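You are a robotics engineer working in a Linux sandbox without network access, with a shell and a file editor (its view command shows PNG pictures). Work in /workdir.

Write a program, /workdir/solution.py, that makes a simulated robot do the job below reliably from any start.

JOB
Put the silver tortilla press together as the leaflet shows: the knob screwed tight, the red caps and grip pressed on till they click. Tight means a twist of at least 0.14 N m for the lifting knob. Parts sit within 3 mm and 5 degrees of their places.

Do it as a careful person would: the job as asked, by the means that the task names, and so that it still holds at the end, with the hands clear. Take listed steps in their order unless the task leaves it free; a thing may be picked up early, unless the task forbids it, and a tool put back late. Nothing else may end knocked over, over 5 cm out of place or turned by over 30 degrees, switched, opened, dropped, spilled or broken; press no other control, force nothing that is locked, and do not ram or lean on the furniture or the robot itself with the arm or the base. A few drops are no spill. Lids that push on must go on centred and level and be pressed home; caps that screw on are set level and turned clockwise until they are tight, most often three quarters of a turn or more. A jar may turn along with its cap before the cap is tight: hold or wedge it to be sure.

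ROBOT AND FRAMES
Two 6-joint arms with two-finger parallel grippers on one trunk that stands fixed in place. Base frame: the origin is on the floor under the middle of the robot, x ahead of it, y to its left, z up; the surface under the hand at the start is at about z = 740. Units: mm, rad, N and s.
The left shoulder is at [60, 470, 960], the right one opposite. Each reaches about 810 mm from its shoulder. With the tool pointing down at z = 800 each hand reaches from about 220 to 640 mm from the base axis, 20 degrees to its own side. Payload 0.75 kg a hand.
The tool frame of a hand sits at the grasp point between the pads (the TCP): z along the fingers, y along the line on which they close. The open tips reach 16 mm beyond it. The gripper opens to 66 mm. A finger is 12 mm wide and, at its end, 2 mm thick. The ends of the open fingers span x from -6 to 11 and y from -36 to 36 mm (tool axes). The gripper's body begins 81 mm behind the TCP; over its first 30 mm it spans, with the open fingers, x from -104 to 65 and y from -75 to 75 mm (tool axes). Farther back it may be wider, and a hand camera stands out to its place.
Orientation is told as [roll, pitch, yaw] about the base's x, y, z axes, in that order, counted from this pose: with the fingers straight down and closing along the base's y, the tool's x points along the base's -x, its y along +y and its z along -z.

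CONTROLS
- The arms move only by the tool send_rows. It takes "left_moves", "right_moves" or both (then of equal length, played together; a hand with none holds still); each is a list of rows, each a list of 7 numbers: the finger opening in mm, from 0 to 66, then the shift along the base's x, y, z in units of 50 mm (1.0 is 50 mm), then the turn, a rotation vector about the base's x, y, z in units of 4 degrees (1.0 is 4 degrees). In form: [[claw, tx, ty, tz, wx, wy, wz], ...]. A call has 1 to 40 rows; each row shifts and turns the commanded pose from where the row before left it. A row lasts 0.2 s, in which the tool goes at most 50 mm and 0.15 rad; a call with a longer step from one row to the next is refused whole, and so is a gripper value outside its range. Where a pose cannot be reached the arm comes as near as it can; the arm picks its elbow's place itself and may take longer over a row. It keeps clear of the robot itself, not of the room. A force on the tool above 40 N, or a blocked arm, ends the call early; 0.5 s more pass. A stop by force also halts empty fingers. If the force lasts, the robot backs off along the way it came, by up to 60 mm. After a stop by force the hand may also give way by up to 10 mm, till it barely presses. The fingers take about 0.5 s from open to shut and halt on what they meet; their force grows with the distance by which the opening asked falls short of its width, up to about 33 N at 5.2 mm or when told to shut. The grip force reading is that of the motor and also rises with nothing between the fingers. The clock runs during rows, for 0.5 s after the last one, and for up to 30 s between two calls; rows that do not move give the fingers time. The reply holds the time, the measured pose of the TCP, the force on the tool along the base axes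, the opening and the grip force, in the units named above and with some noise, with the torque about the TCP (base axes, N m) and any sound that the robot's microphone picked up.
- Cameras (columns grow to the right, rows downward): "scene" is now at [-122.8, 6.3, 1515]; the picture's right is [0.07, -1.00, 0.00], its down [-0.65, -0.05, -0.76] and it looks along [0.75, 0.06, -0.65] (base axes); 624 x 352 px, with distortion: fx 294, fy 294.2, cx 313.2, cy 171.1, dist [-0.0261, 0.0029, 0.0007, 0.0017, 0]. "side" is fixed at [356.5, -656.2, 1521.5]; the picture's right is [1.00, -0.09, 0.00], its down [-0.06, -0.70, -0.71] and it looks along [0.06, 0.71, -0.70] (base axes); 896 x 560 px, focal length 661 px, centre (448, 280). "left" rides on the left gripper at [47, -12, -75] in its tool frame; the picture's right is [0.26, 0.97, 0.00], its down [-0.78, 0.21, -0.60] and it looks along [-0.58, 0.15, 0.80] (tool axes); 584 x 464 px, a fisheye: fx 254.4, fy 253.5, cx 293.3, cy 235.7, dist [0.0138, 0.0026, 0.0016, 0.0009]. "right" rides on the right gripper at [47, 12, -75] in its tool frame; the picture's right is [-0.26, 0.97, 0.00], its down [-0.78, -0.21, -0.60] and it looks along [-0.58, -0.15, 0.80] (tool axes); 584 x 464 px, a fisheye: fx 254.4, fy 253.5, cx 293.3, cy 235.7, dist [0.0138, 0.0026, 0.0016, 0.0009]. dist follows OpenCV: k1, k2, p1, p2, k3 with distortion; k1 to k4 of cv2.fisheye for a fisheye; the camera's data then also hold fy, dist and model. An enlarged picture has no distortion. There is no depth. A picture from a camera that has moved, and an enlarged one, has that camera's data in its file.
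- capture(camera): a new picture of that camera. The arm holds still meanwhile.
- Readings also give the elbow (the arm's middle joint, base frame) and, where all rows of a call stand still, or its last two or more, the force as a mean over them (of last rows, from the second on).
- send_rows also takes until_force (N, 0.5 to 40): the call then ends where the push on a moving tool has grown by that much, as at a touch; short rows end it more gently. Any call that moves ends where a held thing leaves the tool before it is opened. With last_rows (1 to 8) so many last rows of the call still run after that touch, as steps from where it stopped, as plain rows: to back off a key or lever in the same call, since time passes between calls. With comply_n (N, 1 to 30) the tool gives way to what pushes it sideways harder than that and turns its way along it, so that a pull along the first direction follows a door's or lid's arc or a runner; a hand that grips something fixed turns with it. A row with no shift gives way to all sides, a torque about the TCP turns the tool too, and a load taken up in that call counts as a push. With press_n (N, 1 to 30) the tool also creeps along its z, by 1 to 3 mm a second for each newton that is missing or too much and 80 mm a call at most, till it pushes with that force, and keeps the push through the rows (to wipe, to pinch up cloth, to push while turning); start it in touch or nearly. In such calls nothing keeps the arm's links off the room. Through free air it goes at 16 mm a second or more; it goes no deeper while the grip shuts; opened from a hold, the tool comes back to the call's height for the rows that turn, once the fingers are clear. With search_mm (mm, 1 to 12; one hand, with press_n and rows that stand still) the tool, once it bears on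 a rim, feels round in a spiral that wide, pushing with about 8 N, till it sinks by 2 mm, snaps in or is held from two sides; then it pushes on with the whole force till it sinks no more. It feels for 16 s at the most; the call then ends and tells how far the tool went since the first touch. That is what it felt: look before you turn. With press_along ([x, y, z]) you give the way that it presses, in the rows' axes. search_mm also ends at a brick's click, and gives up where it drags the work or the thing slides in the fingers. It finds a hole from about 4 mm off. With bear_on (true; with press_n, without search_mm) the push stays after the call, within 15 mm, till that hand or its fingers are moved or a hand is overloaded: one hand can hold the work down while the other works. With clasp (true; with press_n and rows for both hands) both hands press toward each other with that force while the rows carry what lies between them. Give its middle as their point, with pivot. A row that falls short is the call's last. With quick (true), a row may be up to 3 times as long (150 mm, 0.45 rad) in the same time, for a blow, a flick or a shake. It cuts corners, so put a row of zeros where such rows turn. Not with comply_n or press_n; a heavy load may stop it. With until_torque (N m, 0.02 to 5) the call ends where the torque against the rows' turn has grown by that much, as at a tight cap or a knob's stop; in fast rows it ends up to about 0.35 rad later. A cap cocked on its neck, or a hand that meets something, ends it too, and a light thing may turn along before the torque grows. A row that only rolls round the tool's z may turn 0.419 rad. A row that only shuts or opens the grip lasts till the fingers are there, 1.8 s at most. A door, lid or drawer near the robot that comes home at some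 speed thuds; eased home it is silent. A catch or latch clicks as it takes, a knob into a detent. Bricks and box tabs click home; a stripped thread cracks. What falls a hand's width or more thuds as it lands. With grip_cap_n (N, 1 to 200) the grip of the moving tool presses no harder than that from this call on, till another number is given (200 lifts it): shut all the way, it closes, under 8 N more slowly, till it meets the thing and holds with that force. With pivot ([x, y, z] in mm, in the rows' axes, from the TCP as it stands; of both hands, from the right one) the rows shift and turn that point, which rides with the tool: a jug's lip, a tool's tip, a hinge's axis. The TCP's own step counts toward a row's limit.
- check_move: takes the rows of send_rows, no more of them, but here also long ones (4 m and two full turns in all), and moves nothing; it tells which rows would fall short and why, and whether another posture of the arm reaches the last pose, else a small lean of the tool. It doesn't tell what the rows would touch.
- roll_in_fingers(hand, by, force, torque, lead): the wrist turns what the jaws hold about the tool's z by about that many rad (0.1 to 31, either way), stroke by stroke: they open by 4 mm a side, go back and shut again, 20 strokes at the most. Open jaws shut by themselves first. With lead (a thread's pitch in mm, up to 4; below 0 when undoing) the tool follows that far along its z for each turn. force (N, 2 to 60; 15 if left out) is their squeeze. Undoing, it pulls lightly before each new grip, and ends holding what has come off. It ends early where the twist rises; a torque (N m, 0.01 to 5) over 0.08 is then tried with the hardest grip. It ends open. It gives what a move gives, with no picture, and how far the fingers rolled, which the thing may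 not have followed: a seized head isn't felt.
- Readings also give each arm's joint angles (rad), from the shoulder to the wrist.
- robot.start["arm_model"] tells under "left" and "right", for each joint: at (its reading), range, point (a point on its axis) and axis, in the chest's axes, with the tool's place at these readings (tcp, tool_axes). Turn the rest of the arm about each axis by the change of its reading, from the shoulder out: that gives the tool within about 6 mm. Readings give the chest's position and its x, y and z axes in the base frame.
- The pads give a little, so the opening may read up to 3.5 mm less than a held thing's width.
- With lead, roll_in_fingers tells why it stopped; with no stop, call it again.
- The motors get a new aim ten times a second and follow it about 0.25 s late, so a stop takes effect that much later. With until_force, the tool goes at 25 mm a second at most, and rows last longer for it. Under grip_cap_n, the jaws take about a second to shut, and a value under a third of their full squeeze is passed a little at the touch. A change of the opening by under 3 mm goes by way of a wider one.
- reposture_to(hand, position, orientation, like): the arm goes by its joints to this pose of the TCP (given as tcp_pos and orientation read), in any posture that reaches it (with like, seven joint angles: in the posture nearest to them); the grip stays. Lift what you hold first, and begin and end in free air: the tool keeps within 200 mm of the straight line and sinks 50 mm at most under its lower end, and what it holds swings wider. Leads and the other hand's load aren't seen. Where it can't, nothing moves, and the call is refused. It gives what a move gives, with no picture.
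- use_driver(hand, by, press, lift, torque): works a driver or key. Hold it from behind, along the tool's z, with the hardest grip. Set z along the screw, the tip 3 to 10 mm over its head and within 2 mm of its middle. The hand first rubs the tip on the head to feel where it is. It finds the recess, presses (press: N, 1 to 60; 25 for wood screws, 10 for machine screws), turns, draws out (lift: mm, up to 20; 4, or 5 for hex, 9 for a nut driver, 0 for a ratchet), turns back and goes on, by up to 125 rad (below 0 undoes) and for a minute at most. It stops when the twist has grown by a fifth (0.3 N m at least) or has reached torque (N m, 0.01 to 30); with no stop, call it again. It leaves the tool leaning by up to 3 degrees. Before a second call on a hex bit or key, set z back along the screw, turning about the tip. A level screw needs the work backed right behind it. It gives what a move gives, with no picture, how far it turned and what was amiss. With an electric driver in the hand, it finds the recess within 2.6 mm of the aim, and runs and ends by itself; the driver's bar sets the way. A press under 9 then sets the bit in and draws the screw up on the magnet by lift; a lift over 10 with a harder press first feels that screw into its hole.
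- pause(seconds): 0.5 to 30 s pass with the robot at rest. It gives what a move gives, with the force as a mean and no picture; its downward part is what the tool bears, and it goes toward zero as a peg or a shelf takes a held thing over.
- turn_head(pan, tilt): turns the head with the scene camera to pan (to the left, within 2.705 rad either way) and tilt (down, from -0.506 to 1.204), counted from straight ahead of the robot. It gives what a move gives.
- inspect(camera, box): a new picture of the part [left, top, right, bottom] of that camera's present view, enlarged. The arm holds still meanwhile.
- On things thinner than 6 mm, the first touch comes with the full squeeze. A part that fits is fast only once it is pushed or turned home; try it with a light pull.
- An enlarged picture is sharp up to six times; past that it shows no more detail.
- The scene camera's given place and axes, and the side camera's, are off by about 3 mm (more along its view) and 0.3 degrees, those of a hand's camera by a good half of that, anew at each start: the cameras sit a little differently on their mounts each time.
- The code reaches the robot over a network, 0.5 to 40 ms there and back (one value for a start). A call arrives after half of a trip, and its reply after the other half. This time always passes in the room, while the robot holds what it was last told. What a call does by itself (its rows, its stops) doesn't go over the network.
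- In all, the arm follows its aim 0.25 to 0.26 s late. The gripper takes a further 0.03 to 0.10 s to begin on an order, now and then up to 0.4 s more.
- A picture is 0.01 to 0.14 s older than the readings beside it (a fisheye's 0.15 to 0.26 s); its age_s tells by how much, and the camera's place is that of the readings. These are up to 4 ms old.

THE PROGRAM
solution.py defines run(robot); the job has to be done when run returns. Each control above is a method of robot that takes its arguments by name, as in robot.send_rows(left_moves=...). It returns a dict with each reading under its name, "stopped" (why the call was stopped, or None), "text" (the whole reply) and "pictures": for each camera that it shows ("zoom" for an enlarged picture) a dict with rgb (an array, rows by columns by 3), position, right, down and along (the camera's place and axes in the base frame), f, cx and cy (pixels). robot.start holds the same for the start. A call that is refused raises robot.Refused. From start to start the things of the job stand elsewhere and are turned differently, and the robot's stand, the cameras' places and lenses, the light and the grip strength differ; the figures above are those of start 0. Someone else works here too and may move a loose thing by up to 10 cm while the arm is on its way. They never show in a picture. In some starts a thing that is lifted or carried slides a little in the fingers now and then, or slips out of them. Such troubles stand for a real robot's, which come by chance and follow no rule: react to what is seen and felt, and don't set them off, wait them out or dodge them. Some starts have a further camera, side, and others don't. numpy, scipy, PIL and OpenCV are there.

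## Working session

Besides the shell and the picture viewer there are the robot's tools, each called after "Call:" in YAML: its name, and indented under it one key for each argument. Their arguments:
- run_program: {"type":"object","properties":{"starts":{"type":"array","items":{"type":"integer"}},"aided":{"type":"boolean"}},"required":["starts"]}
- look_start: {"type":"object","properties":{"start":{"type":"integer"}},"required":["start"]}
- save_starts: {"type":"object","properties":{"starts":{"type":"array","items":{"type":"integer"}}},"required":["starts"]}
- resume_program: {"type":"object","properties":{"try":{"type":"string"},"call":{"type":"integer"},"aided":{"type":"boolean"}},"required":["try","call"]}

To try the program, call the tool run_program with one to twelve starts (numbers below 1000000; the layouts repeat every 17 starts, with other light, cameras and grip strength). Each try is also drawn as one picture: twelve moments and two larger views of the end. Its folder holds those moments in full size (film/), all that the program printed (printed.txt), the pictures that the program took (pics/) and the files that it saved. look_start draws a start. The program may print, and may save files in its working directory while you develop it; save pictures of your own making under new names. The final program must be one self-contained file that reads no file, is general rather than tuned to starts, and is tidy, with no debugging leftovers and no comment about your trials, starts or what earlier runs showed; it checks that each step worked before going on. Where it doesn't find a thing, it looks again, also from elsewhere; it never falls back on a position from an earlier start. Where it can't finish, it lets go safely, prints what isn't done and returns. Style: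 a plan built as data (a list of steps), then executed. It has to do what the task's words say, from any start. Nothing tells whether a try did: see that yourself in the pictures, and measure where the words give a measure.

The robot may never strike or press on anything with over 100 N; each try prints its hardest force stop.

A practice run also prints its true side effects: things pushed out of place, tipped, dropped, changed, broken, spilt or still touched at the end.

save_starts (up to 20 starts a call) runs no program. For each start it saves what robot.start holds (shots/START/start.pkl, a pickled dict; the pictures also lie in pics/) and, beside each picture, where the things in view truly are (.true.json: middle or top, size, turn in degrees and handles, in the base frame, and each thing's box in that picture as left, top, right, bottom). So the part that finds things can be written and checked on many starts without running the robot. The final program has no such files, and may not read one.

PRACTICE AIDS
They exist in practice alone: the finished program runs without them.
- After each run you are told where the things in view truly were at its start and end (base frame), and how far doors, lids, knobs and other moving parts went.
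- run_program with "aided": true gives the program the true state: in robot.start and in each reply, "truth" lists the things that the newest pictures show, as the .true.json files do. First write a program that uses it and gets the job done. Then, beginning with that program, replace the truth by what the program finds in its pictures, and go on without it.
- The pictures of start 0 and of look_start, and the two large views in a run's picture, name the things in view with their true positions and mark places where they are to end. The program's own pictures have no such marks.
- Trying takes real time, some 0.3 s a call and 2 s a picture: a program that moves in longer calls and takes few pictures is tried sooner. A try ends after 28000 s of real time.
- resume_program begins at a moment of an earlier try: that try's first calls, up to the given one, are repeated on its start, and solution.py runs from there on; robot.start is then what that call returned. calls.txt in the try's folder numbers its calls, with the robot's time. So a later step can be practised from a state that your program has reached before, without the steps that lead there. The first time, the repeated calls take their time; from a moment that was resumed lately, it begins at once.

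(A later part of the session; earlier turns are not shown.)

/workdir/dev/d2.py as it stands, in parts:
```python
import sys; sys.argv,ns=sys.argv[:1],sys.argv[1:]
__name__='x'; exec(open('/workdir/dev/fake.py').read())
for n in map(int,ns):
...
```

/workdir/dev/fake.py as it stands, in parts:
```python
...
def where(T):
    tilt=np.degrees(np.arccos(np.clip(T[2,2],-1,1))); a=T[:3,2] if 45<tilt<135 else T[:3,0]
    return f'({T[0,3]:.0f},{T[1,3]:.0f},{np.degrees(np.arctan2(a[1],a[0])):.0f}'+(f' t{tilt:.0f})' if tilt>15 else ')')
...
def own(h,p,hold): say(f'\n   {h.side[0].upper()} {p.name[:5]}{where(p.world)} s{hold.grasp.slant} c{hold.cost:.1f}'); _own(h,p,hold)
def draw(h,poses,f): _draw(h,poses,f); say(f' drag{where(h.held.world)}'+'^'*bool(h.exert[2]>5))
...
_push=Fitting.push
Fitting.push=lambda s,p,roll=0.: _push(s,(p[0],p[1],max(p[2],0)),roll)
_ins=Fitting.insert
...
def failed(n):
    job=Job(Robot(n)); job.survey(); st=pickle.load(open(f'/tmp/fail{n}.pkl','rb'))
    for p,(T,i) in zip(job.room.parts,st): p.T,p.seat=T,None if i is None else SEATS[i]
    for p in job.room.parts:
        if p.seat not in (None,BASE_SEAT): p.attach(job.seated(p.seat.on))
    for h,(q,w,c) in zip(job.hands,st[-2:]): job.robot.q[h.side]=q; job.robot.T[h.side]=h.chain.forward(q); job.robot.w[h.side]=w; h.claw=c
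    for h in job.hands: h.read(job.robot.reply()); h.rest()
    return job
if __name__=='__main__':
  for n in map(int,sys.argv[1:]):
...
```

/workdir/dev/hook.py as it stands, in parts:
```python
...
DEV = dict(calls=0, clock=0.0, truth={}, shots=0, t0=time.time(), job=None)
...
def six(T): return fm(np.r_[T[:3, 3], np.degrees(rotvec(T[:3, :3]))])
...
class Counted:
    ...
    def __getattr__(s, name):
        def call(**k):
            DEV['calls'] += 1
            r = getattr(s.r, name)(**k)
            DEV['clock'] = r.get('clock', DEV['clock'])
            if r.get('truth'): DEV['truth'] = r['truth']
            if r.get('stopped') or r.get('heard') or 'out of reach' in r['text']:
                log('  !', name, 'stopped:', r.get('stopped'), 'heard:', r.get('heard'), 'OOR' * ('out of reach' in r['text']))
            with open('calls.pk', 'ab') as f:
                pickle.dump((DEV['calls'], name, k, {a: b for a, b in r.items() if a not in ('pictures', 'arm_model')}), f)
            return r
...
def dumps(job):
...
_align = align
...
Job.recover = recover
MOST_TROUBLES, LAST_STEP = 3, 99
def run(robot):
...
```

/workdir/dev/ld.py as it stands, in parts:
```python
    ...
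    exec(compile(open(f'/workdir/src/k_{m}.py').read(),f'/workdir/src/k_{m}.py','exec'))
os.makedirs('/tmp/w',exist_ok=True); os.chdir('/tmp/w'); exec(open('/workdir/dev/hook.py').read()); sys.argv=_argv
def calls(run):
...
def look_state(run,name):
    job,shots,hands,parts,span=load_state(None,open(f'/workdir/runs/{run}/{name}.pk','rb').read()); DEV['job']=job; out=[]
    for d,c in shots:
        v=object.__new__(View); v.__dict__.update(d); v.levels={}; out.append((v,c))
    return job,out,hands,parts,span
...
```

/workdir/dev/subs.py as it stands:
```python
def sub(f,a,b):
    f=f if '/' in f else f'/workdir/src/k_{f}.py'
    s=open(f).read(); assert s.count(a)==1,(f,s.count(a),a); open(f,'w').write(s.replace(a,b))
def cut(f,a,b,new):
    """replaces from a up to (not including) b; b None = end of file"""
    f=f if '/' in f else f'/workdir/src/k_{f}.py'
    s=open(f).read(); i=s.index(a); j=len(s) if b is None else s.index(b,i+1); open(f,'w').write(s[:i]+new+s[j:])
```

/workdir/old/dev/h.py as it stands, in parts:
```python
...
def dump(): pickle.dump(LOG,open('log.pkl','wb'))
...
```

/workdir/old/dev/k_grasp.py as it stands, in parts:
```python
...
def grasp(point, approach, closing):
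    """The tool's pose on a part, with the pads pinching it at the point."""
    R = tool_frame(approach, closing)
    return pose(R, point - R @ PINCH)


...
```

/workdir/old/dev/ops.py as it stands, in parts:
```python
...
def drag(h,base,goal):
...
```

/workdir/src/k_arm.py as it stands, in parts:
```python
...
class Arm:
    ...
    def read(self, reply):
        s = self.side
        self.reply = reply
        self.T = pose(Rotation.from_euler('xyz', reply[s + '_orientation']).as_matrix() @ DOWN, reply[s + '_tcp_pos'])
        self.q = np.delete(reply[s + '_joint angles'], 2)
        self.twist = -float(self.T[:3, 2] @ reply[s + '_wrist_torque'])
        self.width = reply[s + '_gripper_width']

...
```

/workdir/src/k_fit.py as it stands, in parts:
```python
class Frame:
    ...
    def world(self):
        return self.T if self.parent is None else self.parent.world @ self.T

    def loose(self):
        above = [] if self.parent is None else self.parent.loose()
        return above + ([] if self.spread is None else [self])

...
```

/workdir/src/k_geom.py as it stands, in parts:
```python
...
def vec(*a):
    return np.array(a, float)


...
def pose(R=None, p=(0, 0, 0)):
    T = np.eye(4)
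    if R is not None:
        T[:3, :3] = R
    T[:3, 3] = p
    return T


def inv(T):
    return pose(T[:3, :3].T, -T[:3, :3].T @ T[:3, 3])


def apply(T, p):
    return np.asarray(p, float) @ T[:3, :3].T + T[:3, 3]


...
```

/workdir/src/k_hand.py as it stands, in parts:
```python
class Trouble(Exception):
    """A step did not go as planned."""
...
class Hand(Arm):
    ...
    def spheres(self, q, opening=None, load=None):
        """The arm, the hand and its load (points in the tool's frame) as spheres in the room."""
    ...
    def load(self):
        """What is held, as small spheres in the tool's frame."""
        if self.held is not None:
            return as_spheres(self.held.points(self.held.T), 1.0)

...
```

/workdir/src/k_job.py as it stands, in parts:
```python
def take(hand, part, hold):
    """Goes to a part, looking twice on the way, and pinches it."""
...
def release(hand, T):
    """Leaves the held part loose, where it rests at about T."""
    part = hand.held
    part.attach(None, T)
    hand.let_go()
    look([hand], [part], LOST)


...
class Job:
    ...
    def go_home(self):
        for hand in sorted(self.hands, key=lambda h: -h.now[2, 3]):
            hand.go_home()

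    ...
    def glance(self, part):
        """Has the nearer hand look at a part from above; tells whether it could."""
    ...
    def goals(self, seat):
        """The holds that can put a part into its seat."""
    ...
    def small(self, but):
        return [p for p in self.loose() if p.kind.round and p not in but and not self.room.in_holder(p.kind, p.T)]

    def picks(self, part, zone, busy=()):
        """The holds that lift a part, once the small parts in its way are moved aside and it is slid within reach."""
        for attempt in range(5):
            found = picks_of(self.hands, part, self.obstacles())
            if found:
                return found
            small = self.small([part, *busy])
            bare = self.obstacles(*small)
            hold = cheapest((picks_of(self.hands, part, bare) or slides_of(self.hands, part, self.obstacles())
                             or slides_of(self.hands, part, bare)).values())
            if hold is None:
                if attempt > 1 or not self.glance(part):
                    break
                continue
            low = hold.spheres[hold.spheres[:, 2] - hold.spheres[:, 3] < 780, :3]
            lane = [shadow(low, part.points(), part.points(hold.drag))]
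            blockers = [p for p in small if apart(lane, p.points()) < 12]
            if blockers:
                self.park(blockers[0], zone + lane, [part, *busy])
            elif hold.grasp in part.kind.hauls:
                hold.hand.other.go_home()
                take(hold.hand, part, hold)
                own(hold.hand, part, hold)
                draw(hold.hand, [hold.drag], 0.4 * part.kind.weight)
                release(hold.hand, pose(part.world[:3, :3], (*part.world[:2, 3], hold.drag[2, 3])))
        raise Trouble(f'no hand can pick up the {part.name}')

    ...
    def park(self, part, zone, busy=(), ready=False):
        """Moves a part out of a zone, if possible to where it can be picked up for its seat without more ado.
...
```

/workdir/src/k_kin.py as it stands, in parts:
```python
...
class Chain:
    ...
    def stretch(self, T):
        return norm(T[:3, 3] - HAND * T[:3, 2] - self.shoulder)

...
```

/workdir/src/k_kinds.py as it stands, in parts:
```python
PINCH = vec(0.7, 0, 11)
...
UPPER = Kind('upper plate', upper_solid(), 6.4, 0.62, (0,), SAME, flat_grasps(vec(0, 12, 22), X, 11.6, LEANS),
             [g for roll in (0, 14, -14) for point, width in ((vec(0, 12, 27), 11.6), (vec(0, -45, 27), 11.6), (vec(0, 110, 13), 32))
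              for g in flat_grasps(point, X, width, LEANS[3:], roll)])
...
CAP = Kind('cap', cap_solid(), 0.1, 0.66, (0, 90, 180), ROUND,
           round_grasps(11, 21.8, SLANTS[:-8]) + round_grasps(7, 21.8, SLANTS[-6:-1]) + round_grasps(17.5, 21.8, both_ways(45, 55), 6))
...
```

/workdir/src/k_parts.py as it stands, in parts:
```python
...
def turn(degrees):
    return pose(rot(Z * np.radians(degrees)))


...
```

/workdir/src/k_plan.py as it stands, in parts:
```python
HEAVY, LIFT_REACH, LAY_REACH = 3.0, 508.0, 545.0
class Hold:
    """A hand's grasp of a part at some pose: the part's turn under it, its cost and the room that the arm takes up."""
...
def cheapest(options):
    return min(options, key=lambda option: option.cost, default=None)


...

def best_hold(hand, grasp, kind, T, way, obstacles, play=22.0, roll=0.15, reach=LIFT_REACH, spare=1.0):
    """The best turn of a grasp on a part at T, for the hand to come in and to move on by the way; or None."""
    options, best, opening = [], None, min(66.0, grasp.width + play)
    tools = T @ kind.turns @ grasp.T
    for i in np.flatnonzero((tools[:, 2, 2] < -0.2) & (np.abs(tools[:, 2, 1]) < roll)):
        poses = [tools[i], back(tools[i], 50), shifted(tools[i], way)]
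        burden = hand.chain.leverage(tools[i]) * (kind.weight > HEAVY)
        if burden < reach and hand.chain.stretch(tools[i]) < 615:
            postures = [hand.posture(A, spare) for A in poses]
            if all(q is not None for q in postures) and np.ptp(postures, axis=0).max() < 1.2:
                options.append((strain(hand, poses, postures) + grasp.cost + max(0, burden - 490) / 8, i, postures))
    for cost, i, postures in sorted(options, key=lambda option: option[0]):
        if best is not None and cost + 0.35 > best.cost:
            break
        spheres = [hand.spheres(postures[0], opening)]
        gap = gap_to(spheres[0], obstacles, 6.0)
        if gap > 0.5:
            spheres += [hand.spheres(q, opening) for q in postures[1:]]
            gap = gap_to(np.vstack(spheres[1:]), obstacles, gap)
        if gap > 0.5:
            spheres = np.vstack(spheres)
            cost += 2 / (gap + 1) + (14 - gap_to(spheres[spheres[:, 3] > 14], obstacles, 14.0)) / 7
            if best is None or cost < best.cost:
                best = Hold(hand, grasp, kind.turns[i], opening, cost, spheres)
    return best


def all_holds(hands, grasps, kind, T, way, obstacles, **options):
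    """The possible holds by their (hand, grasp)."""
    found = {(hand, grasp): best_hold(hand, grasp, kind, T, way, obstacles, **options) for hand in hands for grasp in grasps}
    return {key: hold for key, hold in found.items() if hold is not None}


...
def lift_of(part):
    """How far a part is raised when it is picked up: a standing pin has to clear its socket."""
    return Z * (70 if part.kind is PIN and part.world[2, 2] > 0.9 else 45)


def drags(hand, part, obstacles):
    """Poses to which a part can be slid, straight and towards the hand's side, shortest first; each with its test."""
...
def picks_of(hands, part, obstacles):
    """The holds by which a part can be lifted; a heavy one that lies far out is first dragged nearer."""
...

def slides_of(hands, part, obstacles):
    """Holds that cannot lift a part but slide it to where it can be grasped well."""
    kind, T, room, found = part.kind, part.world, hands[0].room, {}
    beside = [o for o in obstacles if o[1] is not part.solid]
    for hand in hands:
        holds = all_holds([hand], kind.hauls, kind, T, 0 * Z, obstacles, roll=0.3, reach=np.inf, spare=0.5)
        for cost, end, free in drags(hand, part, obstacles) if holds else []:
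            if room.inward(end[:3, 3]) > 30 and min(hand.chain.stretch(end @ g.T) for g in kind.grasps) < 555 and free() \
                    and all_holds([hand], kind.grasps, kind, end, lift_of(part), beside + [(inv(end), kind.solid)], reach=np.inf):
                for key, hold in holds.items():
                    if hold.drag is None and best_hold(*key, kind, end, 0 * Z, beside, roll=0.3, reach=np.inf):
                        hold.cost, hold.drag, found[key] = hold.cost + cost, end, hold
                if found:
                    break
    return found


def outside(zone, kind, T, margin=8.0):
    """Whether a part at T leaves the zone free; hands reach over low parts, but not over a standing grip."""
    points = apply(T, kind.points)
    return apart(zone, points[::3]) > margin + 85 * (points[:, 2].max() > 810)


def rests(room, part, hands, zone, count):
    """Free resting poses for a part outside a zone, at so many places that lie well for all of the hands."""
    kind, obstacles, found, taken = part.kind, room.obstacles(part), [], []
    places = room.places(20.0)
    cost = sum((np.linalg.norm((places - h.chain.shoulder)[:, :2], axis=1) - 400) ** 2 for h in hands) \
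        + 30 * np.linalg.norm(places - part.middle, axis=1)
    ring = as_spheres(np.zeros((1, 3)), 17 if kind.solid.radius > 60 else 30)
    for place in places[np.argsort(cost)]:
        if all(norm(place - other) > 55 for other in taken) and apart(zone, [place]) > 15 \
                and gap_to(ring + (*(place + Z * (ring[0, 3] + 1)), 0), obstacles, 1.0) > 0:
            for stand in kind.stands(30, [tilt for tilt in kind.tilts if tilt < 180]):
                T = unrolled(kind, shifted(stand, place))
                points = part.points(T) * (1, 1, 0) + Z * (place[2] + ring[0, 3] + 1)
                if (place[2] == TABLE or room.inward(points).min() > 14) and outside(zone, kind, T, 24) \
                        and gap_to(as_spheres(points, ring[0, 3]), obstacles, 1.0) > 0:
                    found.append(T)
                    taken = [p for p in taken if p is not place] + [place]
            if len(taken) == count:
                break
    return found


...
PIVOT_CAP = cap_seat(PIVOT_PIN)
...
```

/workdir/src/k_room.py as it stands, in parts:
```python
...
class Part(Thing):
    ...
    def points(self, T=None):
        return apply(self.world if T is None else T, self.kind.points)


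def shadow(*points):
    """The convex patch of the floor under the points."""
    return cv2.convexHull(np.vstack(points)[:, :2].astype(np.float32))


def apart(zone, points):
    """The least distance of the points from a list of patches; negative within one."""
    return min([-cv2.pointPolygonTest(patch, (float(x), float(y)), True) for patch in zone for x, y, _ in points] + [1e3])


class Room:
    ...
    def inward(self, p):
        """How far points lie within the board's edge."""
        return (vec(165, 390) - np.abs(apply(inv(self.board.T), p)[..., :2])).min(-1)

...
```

```bash
cd /workdir; cat > /tmp/t1.py <<'E'
import sys; sys.argv=['x']
exec(open('/workdir/dev/fake.py').read().replace("__name__=='__main__'","False"))
job=failed(10); up=job.upper; hand=job.hands[1]; kind=UPPER; room=job.room
obstacles=job.obstacles(); T=up.world
beside = [o for o in obstacles if o[1] is not up.solid]
holds = all_holds([hand], kind.hauls, kind, T, 0 * Z, obstacles, roll=0.3, reach=np.inf, spare=0.5)
print(len(holds))
n=0
for cost,end,free in drags(hand,up,obstacles):
    a=room.inward(end[:3, 3]) > 30; b=min(hand.chain.stretch(end @ g.T) for g in kind.grasps) < 555
    if a and b and free():
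        c=all_holds([hand], kind.grasps, kind, end, lift_of(up), beside + [(inv(end), kind.solid)], reach=np.inf)
        d=[k[1].slant for k in holds if best_hold(*k, kind, end, 0 * Z, beside, roll=0.3, reach=np.inf)]
        print(where(end),[k[1].slant for k in c],d); n+=1
        if n>12: break
print([where(e) for c,e,f in drags(hand,up,obstacles) if f()][:60])
E
python3 /tmp/t1.py
```

```text
13
(595,-150,-23) [30] [50, 58]
(591,-142,-23) [30] [30]
(571,-131,2) [30] [30, 40, 40, 50, 50, 58]
(591,-133,-23) [30, 30] [30, 30]
(593,-124,-23) [30, 30, 40, 40] [30, 30, 40, 40]
(595,-150,-48) [15, 15, 30] [30]
(597,-116,-23) [30, 30, 40, 40, 50] [30, 30, 40, 40]
(626,-164,-23) [30, 30, 40, 40, 50, 50] [30, 30, 30, 40, 50, 58]
(591,-142,-48) [15, 30] [30]
(555,-110,2) [30] [30]
(591,-133,-48) [30] [30]
(574,-117,-23) [30, 40, 40] [30]
(593,-124,-48) [30] [30]
['(595,-150,2)', '(591,-142,2)', '(591,-133,2)', '(593,-124,2)', '(595,-150,-23)', '(595,-150,27)', '(597,-116,2)', '(626,-164,2)', '(591,-142,-23)', '(591,-142,27)', '(571,-131,2)', '(591,-133,-23)', '(591,-133,27)', '(574,-117,2)', '(593,-124,-23)', '(593,-124,27)', '(582,-103,2)', '(595,-150,-48)', '(595,-150,52)', '(597,-116,-23)', '(597,-116,27)', '(626,-164,-23)', '(626,-164,27)', '(591,-142,-48)', '(591,-142,52)', '(600,-157,52)', '(555,-110,2)', '(591,-133,-48)', '(591,-133,52)', '(574,-117,-23)', '(574,-117,27)', '(566,-91,2)', '(593,-124,-48)', '(593,-124,52)', '(582,-103,-23)', '(582,-103,27)', '(597,-116,-48)', '(597,-116,52)', '(626,-164,-48)', '(626,-164,52)', '(537,-102,2)', '(555,-110,-23)', '(555,-110,27)', '(551,-78,2)', '(574,-117,-48)', '(574,-117,52)', '(566,-91,-23)', '(566,-91,27)', '(582,-103,-48)', '(582,-103,52)', '(518,-95,2)', '(537,-102,-23)', '(537,-102,27)', '(535,-65,2)', '(555,-110,-48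)', '(555,-110,52)', '(551,-78,-23)', '(551,-78,27)', '(566,-91,-48)', '(566,-91,52)']
```

```bash
cd /workdir; python3 - <<'E'
import json
for n in (12,):
    d=json.load(open(f'shots/{n}/pics/000_side.true.json'))
    for t in (d if isinstance(d,list) else d.get('things',d)):
        s=json.dumps(t)
        if 'cap' in s or 'board' in s: print(s[:300])
E
cat > /tmp/t1.py <<'E'
import sys; sys.argv=['x']
exec(open('/workdir/dev/fake.py').read().replace("__name__=='__main__'","False"))
job=failed(11); part=job.loose()[-1]; print([p.name+where(p.world) for p in job.loose()])
picks=picks_of(job.hands,part,job.obstacles()); goals=job.goals(PIVOT_CAP)
print([(k[0].side,k[1].slant,round(v.cost,1)) for k,v in picks.items()],[(k[0].side,k[1].slant,round(v.cost,1)) for k,v in goals.items()])
ob=job.obstacles(part)
for hs in (job.hands[:1],job.hands[1:],job.hands):
  for T in rests(job.room,part,hs,[],4)[:14]:
    print(where(T),[h.side[0]+str(g.slant) for h in job.hands for g in CAP.grasps if best_hold(h,g,CAP,T,45*Z,ob+[(inv(T),CAP.solid)])])
E
python3 /tmp/t1.py
```

```text
{"name": "pin cap", "centre": [704.0, -299.0, 749.0], "size": [22.0, 22.0, 18.0], "yaw": 52.0, "tilt": 0, "foot_top_z": [740.0, 758.0], "box": [654, 305, 670, 322]}
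{"name": "pin cap", "centre": [750.0, -262.0, 749.0], "size": [22.0, 22.0, 18.0], "yaw": -86.0, "tilt": 0, "foot_top_z": [740.0, 758.0], "box": [646, 274, 662, 290]}
{"name": "blue parts board", "centre": [572.0, 110.0, 768.0], "size": [780.0, 330.0, 57.0], "yaw": -90.0, "tilt": 0, "foot_top_z": [740.0, 797.0], "box": [183, 99, 658, 444]}
['grip(248,-238,45)', 'cap(572,-262,13 t180)']
[('right', 150, np.float64(1.5)), ('right', -150, np.float64(0.6)), ('right', 180, np.float64(0.3))] [('left', 20, np.float64(1.3)), ('left', -20, np.float64(1.8)), ('left', 40, np.float64(1.0)), ('left', -40, np.float64(1.5)), ('left', 48, np.float64(0.9)), ('left', -48, np.float64(1.2))]
(228,102,0) ['l0', 'l20']
(228,111,-90 t90) []
(219,102,-0 t90) ['l-75', 'l-90']
(228,93,90 t90) []
(237,102,180 t90) ['l90']
(288,162,0) ['l0', 'l20', 'l-20', 'l40', 'l-40', 'l48', 'l45', 'l-45', 'l55']
(288,171,-90 t90) ['l75', 'l90', 'l-90', 'l135', 'l-135']
(279,162,-0 t90) ['l75', 'l90', 'l-90']
(288,153,90 t90) ['l-40', 'l48', 'l-48', 'l60', 'l-60', 'l75', 'l-75', 'l90', 'l-90', 'l45', 'l-45', 'l55', 'l-55']
(297,162,180 t90) ['l-75']
(328,202,0) ['l0', 'l20', 'l-20', 'l40', 'l-40', 'l48', 'l45', 'l-45', 'l55']
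(328,211,-90 t90) ['l90', 'l-90', 'l135', 'l-135']
(323,210,-60 t90) ['l90', 'l-90', 'l-135']
(320,206,-30 t90) ['l75', 'l90', 'l-90']
(448,-318,0) ['r0', 'r20', 'r-20', 'r40', 'r-40', 'r48', 'r45', 'r-45', 'r55']
(448,-309,-90 t90) ['r90', 'r135']
(443,-310,-60 t90) ['r90', 'r-135']
(440,-314,-30 t90) ['r-90', 'r135']
(439,-318,-0 t90) ['r90', 'r-90']
(440,-323,30 t90) ['r60', 'r75', 'r90', 'r55']
(443,-326,60 t90) ['r-60', 'r75', 'r-75', 'r90', 'r-90', 'r-55']
(448,-327,90 t90) ['r-48', 'r-60', 'r75', 'r-75', 'r-90', 'r-45', 'r-55']
(452,-326,120 t90) ['r48', 'r-48', 'r60', 'r-60', 'r75', 'r-75', 'r-90', 'r55', 'r-55']
(455,-323,150 t90) ['r-40', 'r-48', 'r60', 'r-60', 'r75', 'r-75', 'r90', 'r-90', 'r-45', 'r55', 'r-55']
(457,-318,180 t90) ['r90', 'r-90', 'r45', 'r-45']
(455,-314,-150 t90) ['r-90']
(452,-310,-120 t90) ['r90', 'r-90']
(408,-278,0) ['r0', 'r20', 'r-20', 'r40', 'r-40', 'r48', 'r45', 'r-45']
(228,2,0) ['l0', 'l20', 'l-20', 'r0', 'r20', 'r-20', 'r40', 'r-40', 'r48', 'r45', 'r-45', 'r55']
(228,11,-90 t90) []
(219,2,-0 t90) ['l75', 'l-75', 'l-90', 'r75', 'r-75', 'r-90']
(228,-7,90 t90) []
(237,2,180 t90) ['l90', 'r90']
(228,-58,0) ['l0', 'l20', 'l-20', 'l40', 'l45', 'r0', 'r20', 'r-20', 'r40', 'r-40', 'r48', 'r45', 'r-45', 'r55']
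(228,-49,-90 t90) []
(219,-58,-0 t90) ['l75', 'l-75', 'l-90', 'r-40', 'r48', 'r-48', 'r60', 'r-60', 'r75', 'r-75', 'r-90', 'r-45', 'r55', 'r-55']
(228,-67,90 t90) []
(237,-58,180 t90) ['l90', 'r90', 'r135', 'r-135']
(228,62,0) ['l0', 'r0']
(228,71,-90 t90) []
(219,62,-0 t90) ['l-90', 'r-75', 'r-90']
(228,53,90 t90) []
```

```bash
cd /workdir; cat > /tmp/e3.py <<'E'
exec(open('/workdir/dev/subs.py').read())
sub('plan','''reach=LIFT_REACH, spare=1.0):
    """The best turn of a grasp on a part at T, for the hand to come in and to move on by the way; or None."""
    options, best, opening = [], None, min(66.0, grasp.width + play)
    tools = T @ kind.turns @ grasp.T
''','''reach=LIFT_REACH, spare=1.0, skew=0):
    """The best turn of a grasp on a part at T, for the hand to come in and to move on by the way; or None.

    skew: the fingers come in turned by so many degrees, and turn the part as they shut."""
    options, best, opening = [], None, min(66.0, grasp.width + play)
    pinch = pose(None, apply(grasp.T, PINCH))
    turns = np.array([pinch @ turn(a) @ inv(pinch) for a in (skew, -skew)]) if skew else kind.turns
    tools = T @ turns @ grasp.T
''')
sub('plan','Hold(hand, grasp, kind.turns[i],','Hold(hand, grasp, turns[i],')
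cut('plan','def slides_of','def outside','''def slides_of(hands, part, obstacles):
    """Holds that cannot lift a part but slide it to where it can be grasped well."""
    kind, T, room, found = part.kind, part.world, hands[0].room, {}
    beside = [o for o in obstacles if o[1] is not part.solid]
    for skew, hand in [(skew, hand) for skew in (0, 14, 26) for hand in hands]:
        holds = all_holds([hand], kind.hauls, kind, T, 0 * Z, obstacles, play=22 + skew / 2, roll=0.3, reach=np.inf, spare=0.5, skew=skew)
        for cost, end, free in drags(hand, part, obstacles) if holds else []:
            if room.inward(end[:3, 3]) > 30 and min(hand.chain.stretch(end @ g.T) for g in kind.grasps) < 555 and free() \\
                    and all_holds([hand], kind.grasps, kind, end, lift_of(part), beside + [(inv(end), kind.solid)], reach=np.inf):
                for key, hold in holds.items():
                    if best_hold(*key, kind, end, 0 * Z, beside, roll=0.3, reach=np.inf):
                        hold.cost, hold.drag, found[key] = hold.cost + cost, end, hold
                if found:
                    return found
    return found


''')
sub('plan',"[tilt for tilt in kind.tilts if tilt < 180]","[tilt for tilt in kind.tilts if tilt < 180 or part.world[2, 2] < -0.9]")
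sub('kinds',"(vec(0, -45, 27), 11.6)","(vec(0, -58, 26), 11.6)")
cut('job','            small = self.small([part, *busy])','        raise Trouble(f\'no hand can pick','''            small = self.small([part, *busy])
            bare = self.obstacles(*small)
            blocked = picks_of(self.hands, part, bare)
            slide = None if blocked else cheapest(slides_of(self.hands, part, self.obstacles()).values())
            if slide is not None:
                slide.hand.other.go_home()
                take(slide.hand, part, slide)
                own(slide.hand, part, slide)
                draw(slide.hand, [slide.drag], 0.4 * part.kind.weight)
                release(slide.hand, pose(part.world[:3, :3], (*part.world[:2, 3], slide.drag[2, 3])))
                continue
            hold = cheapest((blocked or slides_of(self.hands, part, bare)).values())
            if hold is not None:
                low = hold.spheres[hold.spheres[:, 2] - hold.spheres[:, 3] < 780, :3]
                lane = [shadow(low, part.points(), part.points(hold.drag))]
                blocker = min(small, key=lambda p: apart(lane, p.points()))
                self.park(blocker, zone + lane + [shadow(blocker.points())], [part, *busy])
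            elif attempt > 1 or not self.glance(part):
                break
''')
sub('job','        for attempt in range(5):\n            found = picks_of','        for attempt in range(6):\n            found = picks_of')
import pickle, numpy as np
l=pickle.load(open('/workdir/dev/lay/12.pkl','rb'))
T=np.eye(4); T[:3,3]=(750,-262,740); l[1][-1]=(l[1][-1][0],T); pickle.dump(l,open('/workdir/dev/lay/12.pkl','wb'))
sub('/workdir/dev/fake.py',"Fitting.push=lambda s,p,roll=0.: _push(s,(p[0],p[1],max(p[2],0)),roll)","Fitting.push=lambda s,p,roll=0.: (setattr(s.hand,'trim',0*s.hand.trim),_push(s,(p[0],p[1],max(p[2],0)),roll))")
E
python3 /tmp/e3.py; (python3 dev/fake.py 8 3 > /tmp/f1.txt 2>&1 &) ; python3 dev/fake.py 10 11 12 > /tmp/f2.txt 2>&1; sleep 5; cut -c1-1500 /tmp/f2.txt /tmp/f1.txt
```

```text
The tortilla press is put together.
== 10: cpu 59 sim 1184 looks 297  | L knob(470,22,8) s-20 c0.4 ->(305,136,-60) | R cap(356,-88,7) s0 c0.3 ->(345,-244,45) | R upper(621,-135,2) s40 c12.0 drag(596,-150,-23) | R upper(596,-150,-23) s30 c6.5 drag(574,-130,-48) | R upper(574,-130,-48) s30 c11.1 drag(535,-100,-23) | R upper(535,-100,-23) s15 c2.7 drag(371,-57,-23) ->(295,-342,30) | R pin(441,-193,7) s75 c1.9 ->(305,-103,90 t83) | L pin(305,-103,90 t83) s-75 c0.3 ->(250,177,30 t83) | R pin(501,-193,8) s75 c1.9 ->(305,-103,90 t83) | L pin(305,-103,90 t83) s-75 c0.3 ->(424,357,90 t83) | L base(565,157,-90) s0 c2.0 | L lower(632,487,83) s15 c0.5 =>c0.6 w | R upper(295,-342,30) s15 c0.4 =>c0.4 rho483 w | R upper(346,-58,-90) s15 c0.4 =>c0.4 rho483 w | R upper(346,-58,-90) s15 c0.4 =>c0.4 rho483 w | L pin(250,177,30 t83) s-75 c0.4 =>c0.5 w | R cap(345,-244,45) s-40 c1.4 =>c1.6 w | L knob(305,136,-60) s0 c0.3 =>c0.3 | R upper(346,-58,-90) s15 c0.4 =>c0.4 rho483 w | R upper(346,-58,-90)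 s15 c0.4 =>c0.4 rho483 w | R upper(346,-58,-90) s15 c0.4 =>c0.4 rho483 w | L lever(490,515,180) s15 c0.4 =>c0.4 w | R lever(232,-57,-90) s-15 c0.3 =>c0.3 w | L pin(424,357,90 t83) s-75 c0.4 =>c0.4 w | R cap(574,-248,3) s40 c1.6 =>c1.1 w | L grip(368,370,9) s-48 c0.3 ->(464,363,120 t90) | L grip(464,363,120 t90) s90 c0.4 =>c1.2 w | R upper(346,-58,-90) s15 c0.4 =>c0.4 rho483 w | R upper(346,-58,-90) s15 c0.4 =>c0.4 rho483 w | R lever(232,-58,-90) s-15 c0.3 =>c0.3 w | R lever(232,-58,-90) s-15 c0.3 =>c0.3 w
The tortilla press is put together.
== 11: cpu 57 sim 1033 looks 245  | R grip(363,57,4) s-20 c0.4 ->(248,-238,45) | L knob(423,98,-7) s0 c0.3 ->(348,282,-30) | R cap(423,-80,-5) s0 c0.3 ->(348,-118,45) | L upper(588,-2,93) s-50 c12.7 drag(551,30,93) | L upper(551,30,93) s-40 c2.3 drag(470,66,68) ->(287,382,180) | L base(619,197,89) s15 c9.7 | L lower(629,428,90) s15 c0.5 =>c0.6 w | L lower(392,77,90) s0 c0.4 =>c0.4 w | L upper(287,382,180) s-15 c0.3 =>c0.4 rho478 w | R pin(444,-190,9) s-60 c0.4 =>c0.5 w | L cap(348,-118,45) s40 c0.9 =>c1.8 w | L knob(348,282,-30) s0 c0.3 =>c0.4 | L upper(392,77,90) s-15 c0.4 =>c0.4 rho479 w | L upper(392,77,90) s-15 c0.4 =>c0.4 rho479 w | L upper(392,77,90) s-15 c0.4 =>c0.4 rho479 w | L lever(493,523,180) s0 c0.3 =>c0.4 w | L lever(496,77,90) s15 c0.3 =>c0.3 w | R pin(504,-189,10) s-60 c0.4 =>c1.0 w | R cap(572,-262,13 t180) s180 c0.3 ->(408,-278,-150 t180) | R cap(408,-278,-150 t180) s135 c2.0 ->(355,-83,150 t90) | L cap(355,-83,150 t90) s-48 c1.8 =>c1.2 w | R grip(248,-238,45) s75 c2.9 =>c1.2 w | L upper(392,77,90) s-15 c0.4 =>c0.4 rho479 w | L upper(392,77,90) s-15 c0.4 =>c0.4 rho479 w
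== 12: cpu 57 sim 1171 looks 290  | R knob(411,-167,-3) s0 c0.3 ->(348,-231,45) | R upper(563,-105,-90) s30 c2.1 drag(460,-140,-90) ->(299,-329,30) | R pin(444,-241,-13) s-60 c0.4 ->(253,69,-30 t83) | L pin(253,69,-30 t83) s75 c0.3 ->(426,310,90 t83) | R pin(504,-241,5) s-60 c0.4 ->(253,69,-30 t83) | L pin(253,69,-30 t83) s-75 c0.9 ->(272,169,30 t83) | L base(433,102,-104) s-40 c0.3 | R base(399,32,-57) s50 c16.5 | L lower(610,444,99) s0 c0.4 =>c0.4 w | R upper(299,-329,30) s30 c0.5 =>c1.6 rho495 w | R upper(361,-37,-90) s30 c1.9 =>c1.9 rho495 w | R upper(361,-37,-90) s30 c1.9 =>c1.9 rho495 w | R upper(361,-37,-90) s30 c1.9 =>c1.9 rho495 w | L pin(272,169,30 t83) s-75 c0.4 =>c0.6 w | R cap(701,-299,15) s-40 c1.1 =>c1.4 w | R knob(348,-231,45) s0 c0.3 =>c0.3 | R upper(361,-37,-90) s30 c1.9 =>c1.9 rho495 w | R upper(361,-37,-90) s30 c1.9 =>c1.9 rho495 w | R upper(361,-37,-90) s30 c1.9 =>c1.9 rho495 w | L lever(492,470,179) s0 c0.3 =>c0.3 w | R lever(247,-36,-90) s0 c0.3 =>c0.3 w | L pin(426,310,90 t83) s-75 c0.4 =>c0.4 w | R cap(750,-262,0) s45 c9.1 ->(268,-151,120) | R cap(268,-151,120) s40 c0.9 =>c0.9 w | L grip(371,318,2) s-48 c0.3 ->(426,376,60 t90) | L grip(426,376,60 t90) s90 c0.3 =>c1.1 w | R upper(361,-37,-90) s15 c2.6 =>c2.6 rho508 w | R upper(361,-37,-90) s15 c2.6 =>c2.6 rho508 w | R upper(361,-37,-90) s15 c2.6 =>c2.6 rho508 w
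 !!! the upper plate does not lie true @ check:365 centre:274
The tortilla press is put together.
== 8: cpu 67 sim 997 looks 228  | L grip(335,106,3 t91) s-60 c1.2 ->(336,-195,120 t90) | L cap(376,19,-10) s0 c0.3 ->(438,479,0) | L upper(623,44,177) s30 c18.8 drag(601,61,-158) | L upper(601,61,-158) s40 c4.5 drag(412,67,177) ->(338,719,-90) | L base(501,254,88) s15 c0.3 | L base(529,205,139) s-58 c8.0 | L lower(640,526,90) s15 c0.5 =>c0.6 w | L lower(391,77,90) s0 c0.4 =>c0.4 w | L upper(338,719,-90) s-15 c0.3 =>c0.4 rho478 w | R pin(452,-92,-3) s-60 c0.4 =>c0.5 w | L cap(438,479,0) s48 c1.2 =>c1.0 w | R knob(660,-165,-0) s-40 c0.5 ->(237,-21,-30) | L knob(237,-21,-30) s0 c0.3 =>c0.4 | L upper(392,77,90) s-15 c0.4 =>c0.4 rho478 w | L upper(392,77,90) s-15 c0.4 =>c0.4 rho478 w | L upper(392,77,90) s-15 c0.4 =>c0.4 rho478 w | L lever(503,620,180) s0 c0.3 =>c0.4 w | R pin(512,-92,11) s-60 c0.5 =>c1.0 w | R cap(427,-167,-9) s0 c0.3 ->(356,-81,60) | L cap(356,-81,60) s20 c0.6 =>c1.0 w | R grip(336,-195,120 t90) s75 c0.4 =>c1.3 w | L upper(392,77,90) s-15 c0.4 =>c0.4 rho478 w | L lever(496,77,90) s15 c0.3 =>c0.3 w
The tortilla press is put together.
== 3: cpu 59 sim 1109 looks 268  | R cap(416,-180,13) s-40 c0.5 ->(294,145,-75) | R upper(633,-147,-89) s40 c3.1 drag(439,-65,-64) ->(377,-325,60) | L base(620,96,91) s0 c13.8 | L lower(694,337,-89) s-30 c0.9 =>c0.7 w | R upper(377,-325,60) s-30 c0.5 =>c0.4 rho482 w | R upper(380,-57,90) s-30 c0.4 =>c0.4 rho482 w | R upper(380,-57,90) s-30 c0.4 =>c0.4 rho482 w | R pin(514,-285,9) s-60 c0.5 =>c0.5 w | L cap(294,145,-75) s48 c1.1 =>c0.9 w | R knob(490,-229,-8) s0 c0.3 =>c0.3 | R upper(380,-57,90) s-30 c0.4 =>c0.4 rho482 w | R upper(380,-57,90) s-30 c0.4 =>c0.4 rho482 w | R upper(380,-57,90) s-30 c0.4 =>c0.4 rho482 w | L lever(555,431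,-179) s0 c0.3 ->(253,18,-60) | R lever(253,18,-60) s0 c0.6 =>c1.2 w | R lever(489,-57,90) s0 c0.3 =>c0.3 w | R pin(574,-285,8) s-60 c0.5 =>c0.4 w | R cap(651,-336,-106 t90) s-60 c1.8 ->(362,110,-150 t90) | L cap(362,110,-150 t90) s-48 c0.9 =>c1.1 w | L grip(438,271,-6) s75 c2.2 =>c1.6 w | R upper(380,-57,90) s-15 c1.2 =>c1.2 rho497 w | R upper(380,-57,90) s-15 c1.2 =>c1.2 rho497 w | R upper(380,-57,90) s-15 c1.2 =>c1.2 rho497 w | R lever(489,-56,90) s0 c0.3 =>c0.3 w
```

```bash
cd /workdir; cat > /tmp/e4.py <<'E'
exec(open('/workdir/dev/subs.py').read())
cut('plan','def slides_of','def outside','''def slides_of(hands, part, obstacles):
    """Holds that cannot lift a part but slide it to where it can be grasped well."""
    kind, T, room = part.kind, part.world, hands[0].room
    beside = [o for o in obstacles if o[1] is not part.solid]

    def slides(hand, holds, reach):
        for cost, end, free in drags(hand, part, obstacles) if holds else []:
            if room.inward(end[:3, 3]) > 30 and min(hand.chain.stretch(end @ g.T) for g in kind.grasps) < 555 and free() \\
                    and all_holds([hand], kind.grasps, kind, end, lift_of(part), beside + [(inv(end), kind.solid)], reach=reach):
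                found = {key: hold for key, hold in holds.items() if best_hold(*key, kind, end, 0 * Z, beside, roll=0.3, reach=np.inf)}
                for hold in found.values():
                    hold.cost, hold.drag = hold.cost + cost, end
                if found:
                    return found
        return {}

    for skew in (0, 14, 26):
        holds = {hand: all_holds([hand], kind.hauls, kind, T, 0 * Z, obstacles, play=22 + skew / 2, roll=0.3, reach=np.inf,
                                 spare=0.5, skew=skew) for hand in hands}
        for reach in (LIFT_REACH + 20, np.inf):
            found = {key: hold for hand in hands for key, hold in slides(hand, holds[hand], reach).items()}
            if found:
                return found
    return {}


''')
sub('/workdir/dev/fake.py',"Fitting.push=lambda s,p,roll=0.: (setattr(s.hand,'trim',0*s.hand.trim),_push(s,(p[0],p[1],max(p[2],0)),roll))","Fitting.push=lambda s,p,roll=0.: _push(s,(p[0],p[1],max(p[2],0)),roll)\nArm.band=lambda s,q: np.zeros(6)")
sub('/workdir/dev/hook.py',"            DEV['calls'] += 1\n","            DEV['calls'] += 1\n            if time.time() - DEV['t0'] > MOST_TIME: raise KeyboardInterrupt\n")
sub('/workdir/dev/hook.py',"MOST_TROUBLES, LAST_STEP = 3, 99","MOST_TROUBLES, LAST_STEP, MOST_TIME = 4, 99, 4200")
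E
python3 /tmp/e4.py; (python3 dev/fake.py 8 3 1 2 > /tmp/f1.txt 2>&1 &) ; python3 dev/fake.py 10 11 12 14 > /tmp/f2.txt 2>&1; sleep 5; cut -c1-520 /tmp/f2.txt /tmp/f1.txt | grep -v '^The'
```

```text
== 10: cpu 46 sim 780 looks 167  | L knob(470,22,8) s-20 c0.4 ->(305,136,-60) | R cap(356,-88,7) s0 c0.3 ->(345,-244,45) | R upper(621,-135,2) s30 c16.9 drag(462,-74,2) | R upper(462,-74,2) s15 c2.0 drag(400,-106,27) ->(295,-342,30) | R pin(441,-193,7) s75 c1.9 ->(305,-103,90 t83) | L pin(305,-103,90 t83) s-75 c0.3 ->(250,177,30 t83) | R pin(501,-193,8) s75 c1.9 ->(305,-103,90 t83) | L pin(305,-103,90 t83) s-75 c0.3 ->(424,357,90 t83) | L base(565,157,-90) s0 c2.0 | L lower(632,487,83) s15 c0.5 =>c0.6 w | R upper(2
== 11: cpu 54 sim 748 looks 162  | R grip(363,57,4) s-20 c0.4 ->(248,-238,45) | L knob(423,98,-7) s0 c0.3 ->(348,282,-30) | R cap(423,-80,-5) s0 c0.3 ->(348,-118,45) | R upper(588,-2,93) s-50 c10.7 drag(505,-75,93) | R upper(505,-75,93) s-30 c1.8 drag(478,-88,118) ->(288,22,180) | L upper(288,22,180) s15 c0.3 ->(297,384,-30) | L base(619,197,89) s15 c9.7 | L lower(629,428,90) s15 c0.5 =>c0.6 w | L upper(297,384,-30) s-15 c0.4 =>c0.4 rho478 w | R pin(444,-190,9) s-60 c0.4 =>c0.5 w | L cap(348,-118,45) s40 c0.9 =>c1.
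== 12: cpu 48 sim 774 looks 166  | R knob(411,-167,-3) s0 c0.3 ->(348,-231,45) | R upper(563,-105,-90) s30 c2.1 drag(459,-141,-90) ->(299,-329,30) | R pin(444,-241,-13) s-60 c0.4 ->(253,69,-30 t83) | L pin(253,69,-30 t83) s75 c0.3 ->(426,310,90 t83) | R pin(504,-241,5) s-60 c0.4 ->(253,69,-30 t83) | L pin(253,69,-30 t83) s-75 c0.9 ->(272,169,30 t83) | L base(433,102,-104) s-40 c0.3 | R base(399,33,-57) s50 c16.5 | L lower(610,444,99) s0 c0.4 =>c0.4 w | R upper(299,-329,30) s30 c0.5 =>c1.6 rho495 w | L pin(272,169,3
== 14: cpu 44 sim 743 looks 164  | R cap(423,-49,11) s0 c0.4 ->(351,-299,30) | R cap(433,-99,-10) s0 c0.3 ->(391,-359,15) | R upper(565,-134,-90) s15 c2.7 drag(460,-165,-90) ->(291,-400,0) | R pin(447,-269,-7) s-48 c0.4 ->(371,215,-120 t83) | R pin(506,-270,10) s75 c1.9 ->(291,-99,90 t83) | L pin(291,-99,90 t83) s-75 c0.3 ->(291,166,60 t83) | L base(571,80,-90) s0 c9.2 | L lower(631,367,106) s0 c0.4 =>c0.4 w | R upper(291,-400,0) s15 c1.1 =>c0.6 rho492 w | L pin(291,166,60 t83) s-75 c0.4 =>c0.4 w | R cap(351,-299,3
== 8: cpu 54 sim 727 looks 154  | L grip(335,106,3 t91) s-60 c1.2 ->(336,-195,120 t90) | L cap(376,19,-10) s0 c0.3 ->(438,479,0) | L upper(623,44,177) s30 c20.0 drag(453,50,-133) | L upper(453,50,-133) s15 c1.8 drag(406,102,-132) ->(307,361,-30) | L base(501,254,88) s15 c0.3 | L base(528,206,139) s-58 c8.0 | L lower(640,526,90) s15 c0.5 =>c0.6 w | L upper(307,361,-30) s-15 c0.4 =>c0.4 rho478 w | R pin(452,-92,-3) s-60 c0.4 =>c0.5 w | L cap(438,479,0) s48 c1.2 =>c1.0 w | R knob(660,-165,-0) s-40 c0.5 ->(237,-21,-30)
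== 3: cpu 48 sim 685 looks 144  | R cap(416,-180,13) s-40 c0.5 ->(294,145,-75) | R upper(633,-147,-89) s40 c3.1 drag(439,-67,-64) ->(377,-325,60) | L base(620,96,91) s0 c13.8 | L lower(694,337,-89) s-30 c0.9 =>c0.7 w | R upper(377,-325,60) s-30 c0.5 =>c0.4 rho482 w | R pin(514,-285,9) s-60 c0.5 =>c0.5 w | L cap(294,145,-75) s48 c1.1 =>c0.9 w | R knob(490,-229,-8) s0 c0.3 =>c0.3 | L lever(555,431,-179) s0 c0.3 ->(253,18,-60) | R lever(253,18,-60) s0 c0.6 =>c1.2 w | R pin(574,-285,8) s-60 c0.5 =>c0.4 w | R cap(651,-3
== 1: cpu 56 sim 778 looks 166  | L grip(363,168,3) s48 c0.9 ->(344,319,-90 t90) | L knob(378,43,3) s0 c0.4 ->(284,220,-45) | R cap(379,-119,-5) s0 c0.4 ->(405,-280,30) | R upper(560,-53,-90) s40 c3.7 drag(430,-64,-65) ->(295,-322,-150) | R pin(501,-189,7) s-60 c0.4 ->(270,20,-30 t83) | L pin(270,20,-30 t83) s90 c0.3 ->(423,361,90 t83) | R pin(441,-189,9) s75 c1.9 ->(305,-100,90 t83) | L pin(305,-100,90 t83) s-75 c0.3 ->(429,241,30 t83) | L base(564,161,-90) s58 c0.5 | L base(617,152,-90) s0 c7.7 | L lower(632,358,
```

```bash
cd /workdir; grep -c '!!!' /tmp/f1.txt /tmp/f2.txt; cat > /tmp/t2.py <<'E'
exec(open('/workdir/dev/ld.py').read())
import glob
for run in ('042_start3','042_start13','042_start7','042_start5'):
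    for f in sorted(glob.glob(f'/workdir/runs/{run}/lk_*_32.pk'))[:7]+glob.glob(f'/workdir/runs/042_start13/lk_739_32.pk')*(run=='042_start13'):
        nm=f.split('/')[-1][:-3]
        job,shots,hands,parts,span=look_state(run,nm); t=time.time()
        ok=_align(shots,hands,parts,span)
        print(run[4:],nm,ok,' '.join(f'{p.name[:5]}:{p.score:.2f}' for p in parts),''.join(six(h.held.T@h.grasp.T) for h in hands if h.held is not None),f'{time.time()-t:.1f}s')
E
python3 /tmp/t2.py
```

```text
/tmp/f1.txt:0
/tmp/f2.txt:0
start3 lk_234_32 True lower:0.77 base:0.60 (0.3 0.9 2.3 -0.1 -0.9 0.8) 1.1s
start3 lk_272_32 True upper:0.61 base:0.46 (0.8 -0.0 0.2 0.3 0.3 -0.3) 1.6s
start3 lk_330_32 True pin:0.55 base:0.52 (-1.2 -0.9 -0.6 0.3 0.2 0.3) 1.6s
start3 lk_386_32 True cap:0.69 base:0.62 (-0.3 0.8 -2.8 0.5 4.3 -0.5) 1.5s
start3 lk_54_32 False cap:0.06  0.1s
start3 lk_577_32 True lever:0.56  0.2s
start3 lk_604_32 True lever:0.67 base:0.47 (-0.3 -1.2 -1.3 -0.3 0.3 0.0) 2.1s
start13 lk_350_32 True lower:0.76 base:0.58 (0.2 -0.4 0.4 0.1 -0.0 -0.1) 1.2s
start13 lk_412_32 True upper:0.57 base:0.61 (-0.6 -1.0 -0.7 -0.6 -0.6 0.0) 1.6s
start13 lk_468_32 True pin:0.53 base:0.63 (1.0 -1.0 0.1 -0.4 -1.1 -0.5) 1.9s
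start13 lk_549_32 True cap:0.74 base:0.59 (-0.4 -1.0 -3.5 -1.4 1.6 -1.4) 1.5s
start13 lk_739_32 True lever:0.41 base:0.43 (-3.3 0.2 -1.4 -1.4 -3.5 0.2) 2.2s
start13 lk_815_32 True lever:0.48 base:0.46 (3.5 0.1 2.8 -0.6 -3.1 0.5) 2.2s
start13 lk_888_32 True lever:0.40 base:0.45 (0.3 0.4 4.5 0.3 1.6 -0.2) 2.2s
start13 lk_739_32 True lever:0.41 base:0.43 (-3.3 0.2 -1.4 -1.4 -3.5 0.2) 2.2s
start7 lk_192_32 True lower:0.71 base:0.61 (-0.2 -0.1 0.5 0.1 0.8 -0.3) 1.0s
start7 lk_232_32 True upper:0.58 base:0.68 (1.8 -0.1 -1.8 -0.3 -0.5 0.1) 1.3s
start7 lk_285_32 True pin:0.58 base:0.64 (0.4 0.5 -0.5 0.6 0.4 0.7) 1.7s
start7 lk_350_32 True cap:0.81 base:0.60 (-0.3 -0.5 -0.6 -0.8 -0.6 -0.6) 1.4s
start7 lk_530_32 True lever:0.54 base:0.46 (0.7 0.3 -0.3 -0.2 2.2 -0.8) 2.1s
start7 lk_546_32 True lever:0.40 base:0.51 (1.7 -0.7 -3.6 -0.9 3.5 -0.9) 2.0s
start7 lk_584_32 True lever:0.60 base:0.49 (3.1 0.8 0.4 0.0 -0.8 0.5) 2.0s
start5 lk_283_32 True lower:0.77 base:0.56 (-1.8 1.5 2.7 -0.7 1.5 -0.0) 1.0s
start5 lk_343_32 True upper:0.63 base:0.57 (2.3 0.7 -1.6 0.2 -0.3 0.1) 1.4s
start5 lk_419_32 True pin:0.64 base:0.63 (1.1 0.8 -3.2 0.9 3.4 0.9) 1.8s
start5 lk_493_32 True cap:0.83 base:0.63 (-2.0 1.0 -0.3 0.0 0.0 -0.0) 1.4s
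start5 lk_922_32 False pin:0.07  0.2s
start5 lk_934_32 False pin:0.13  0.2s
```

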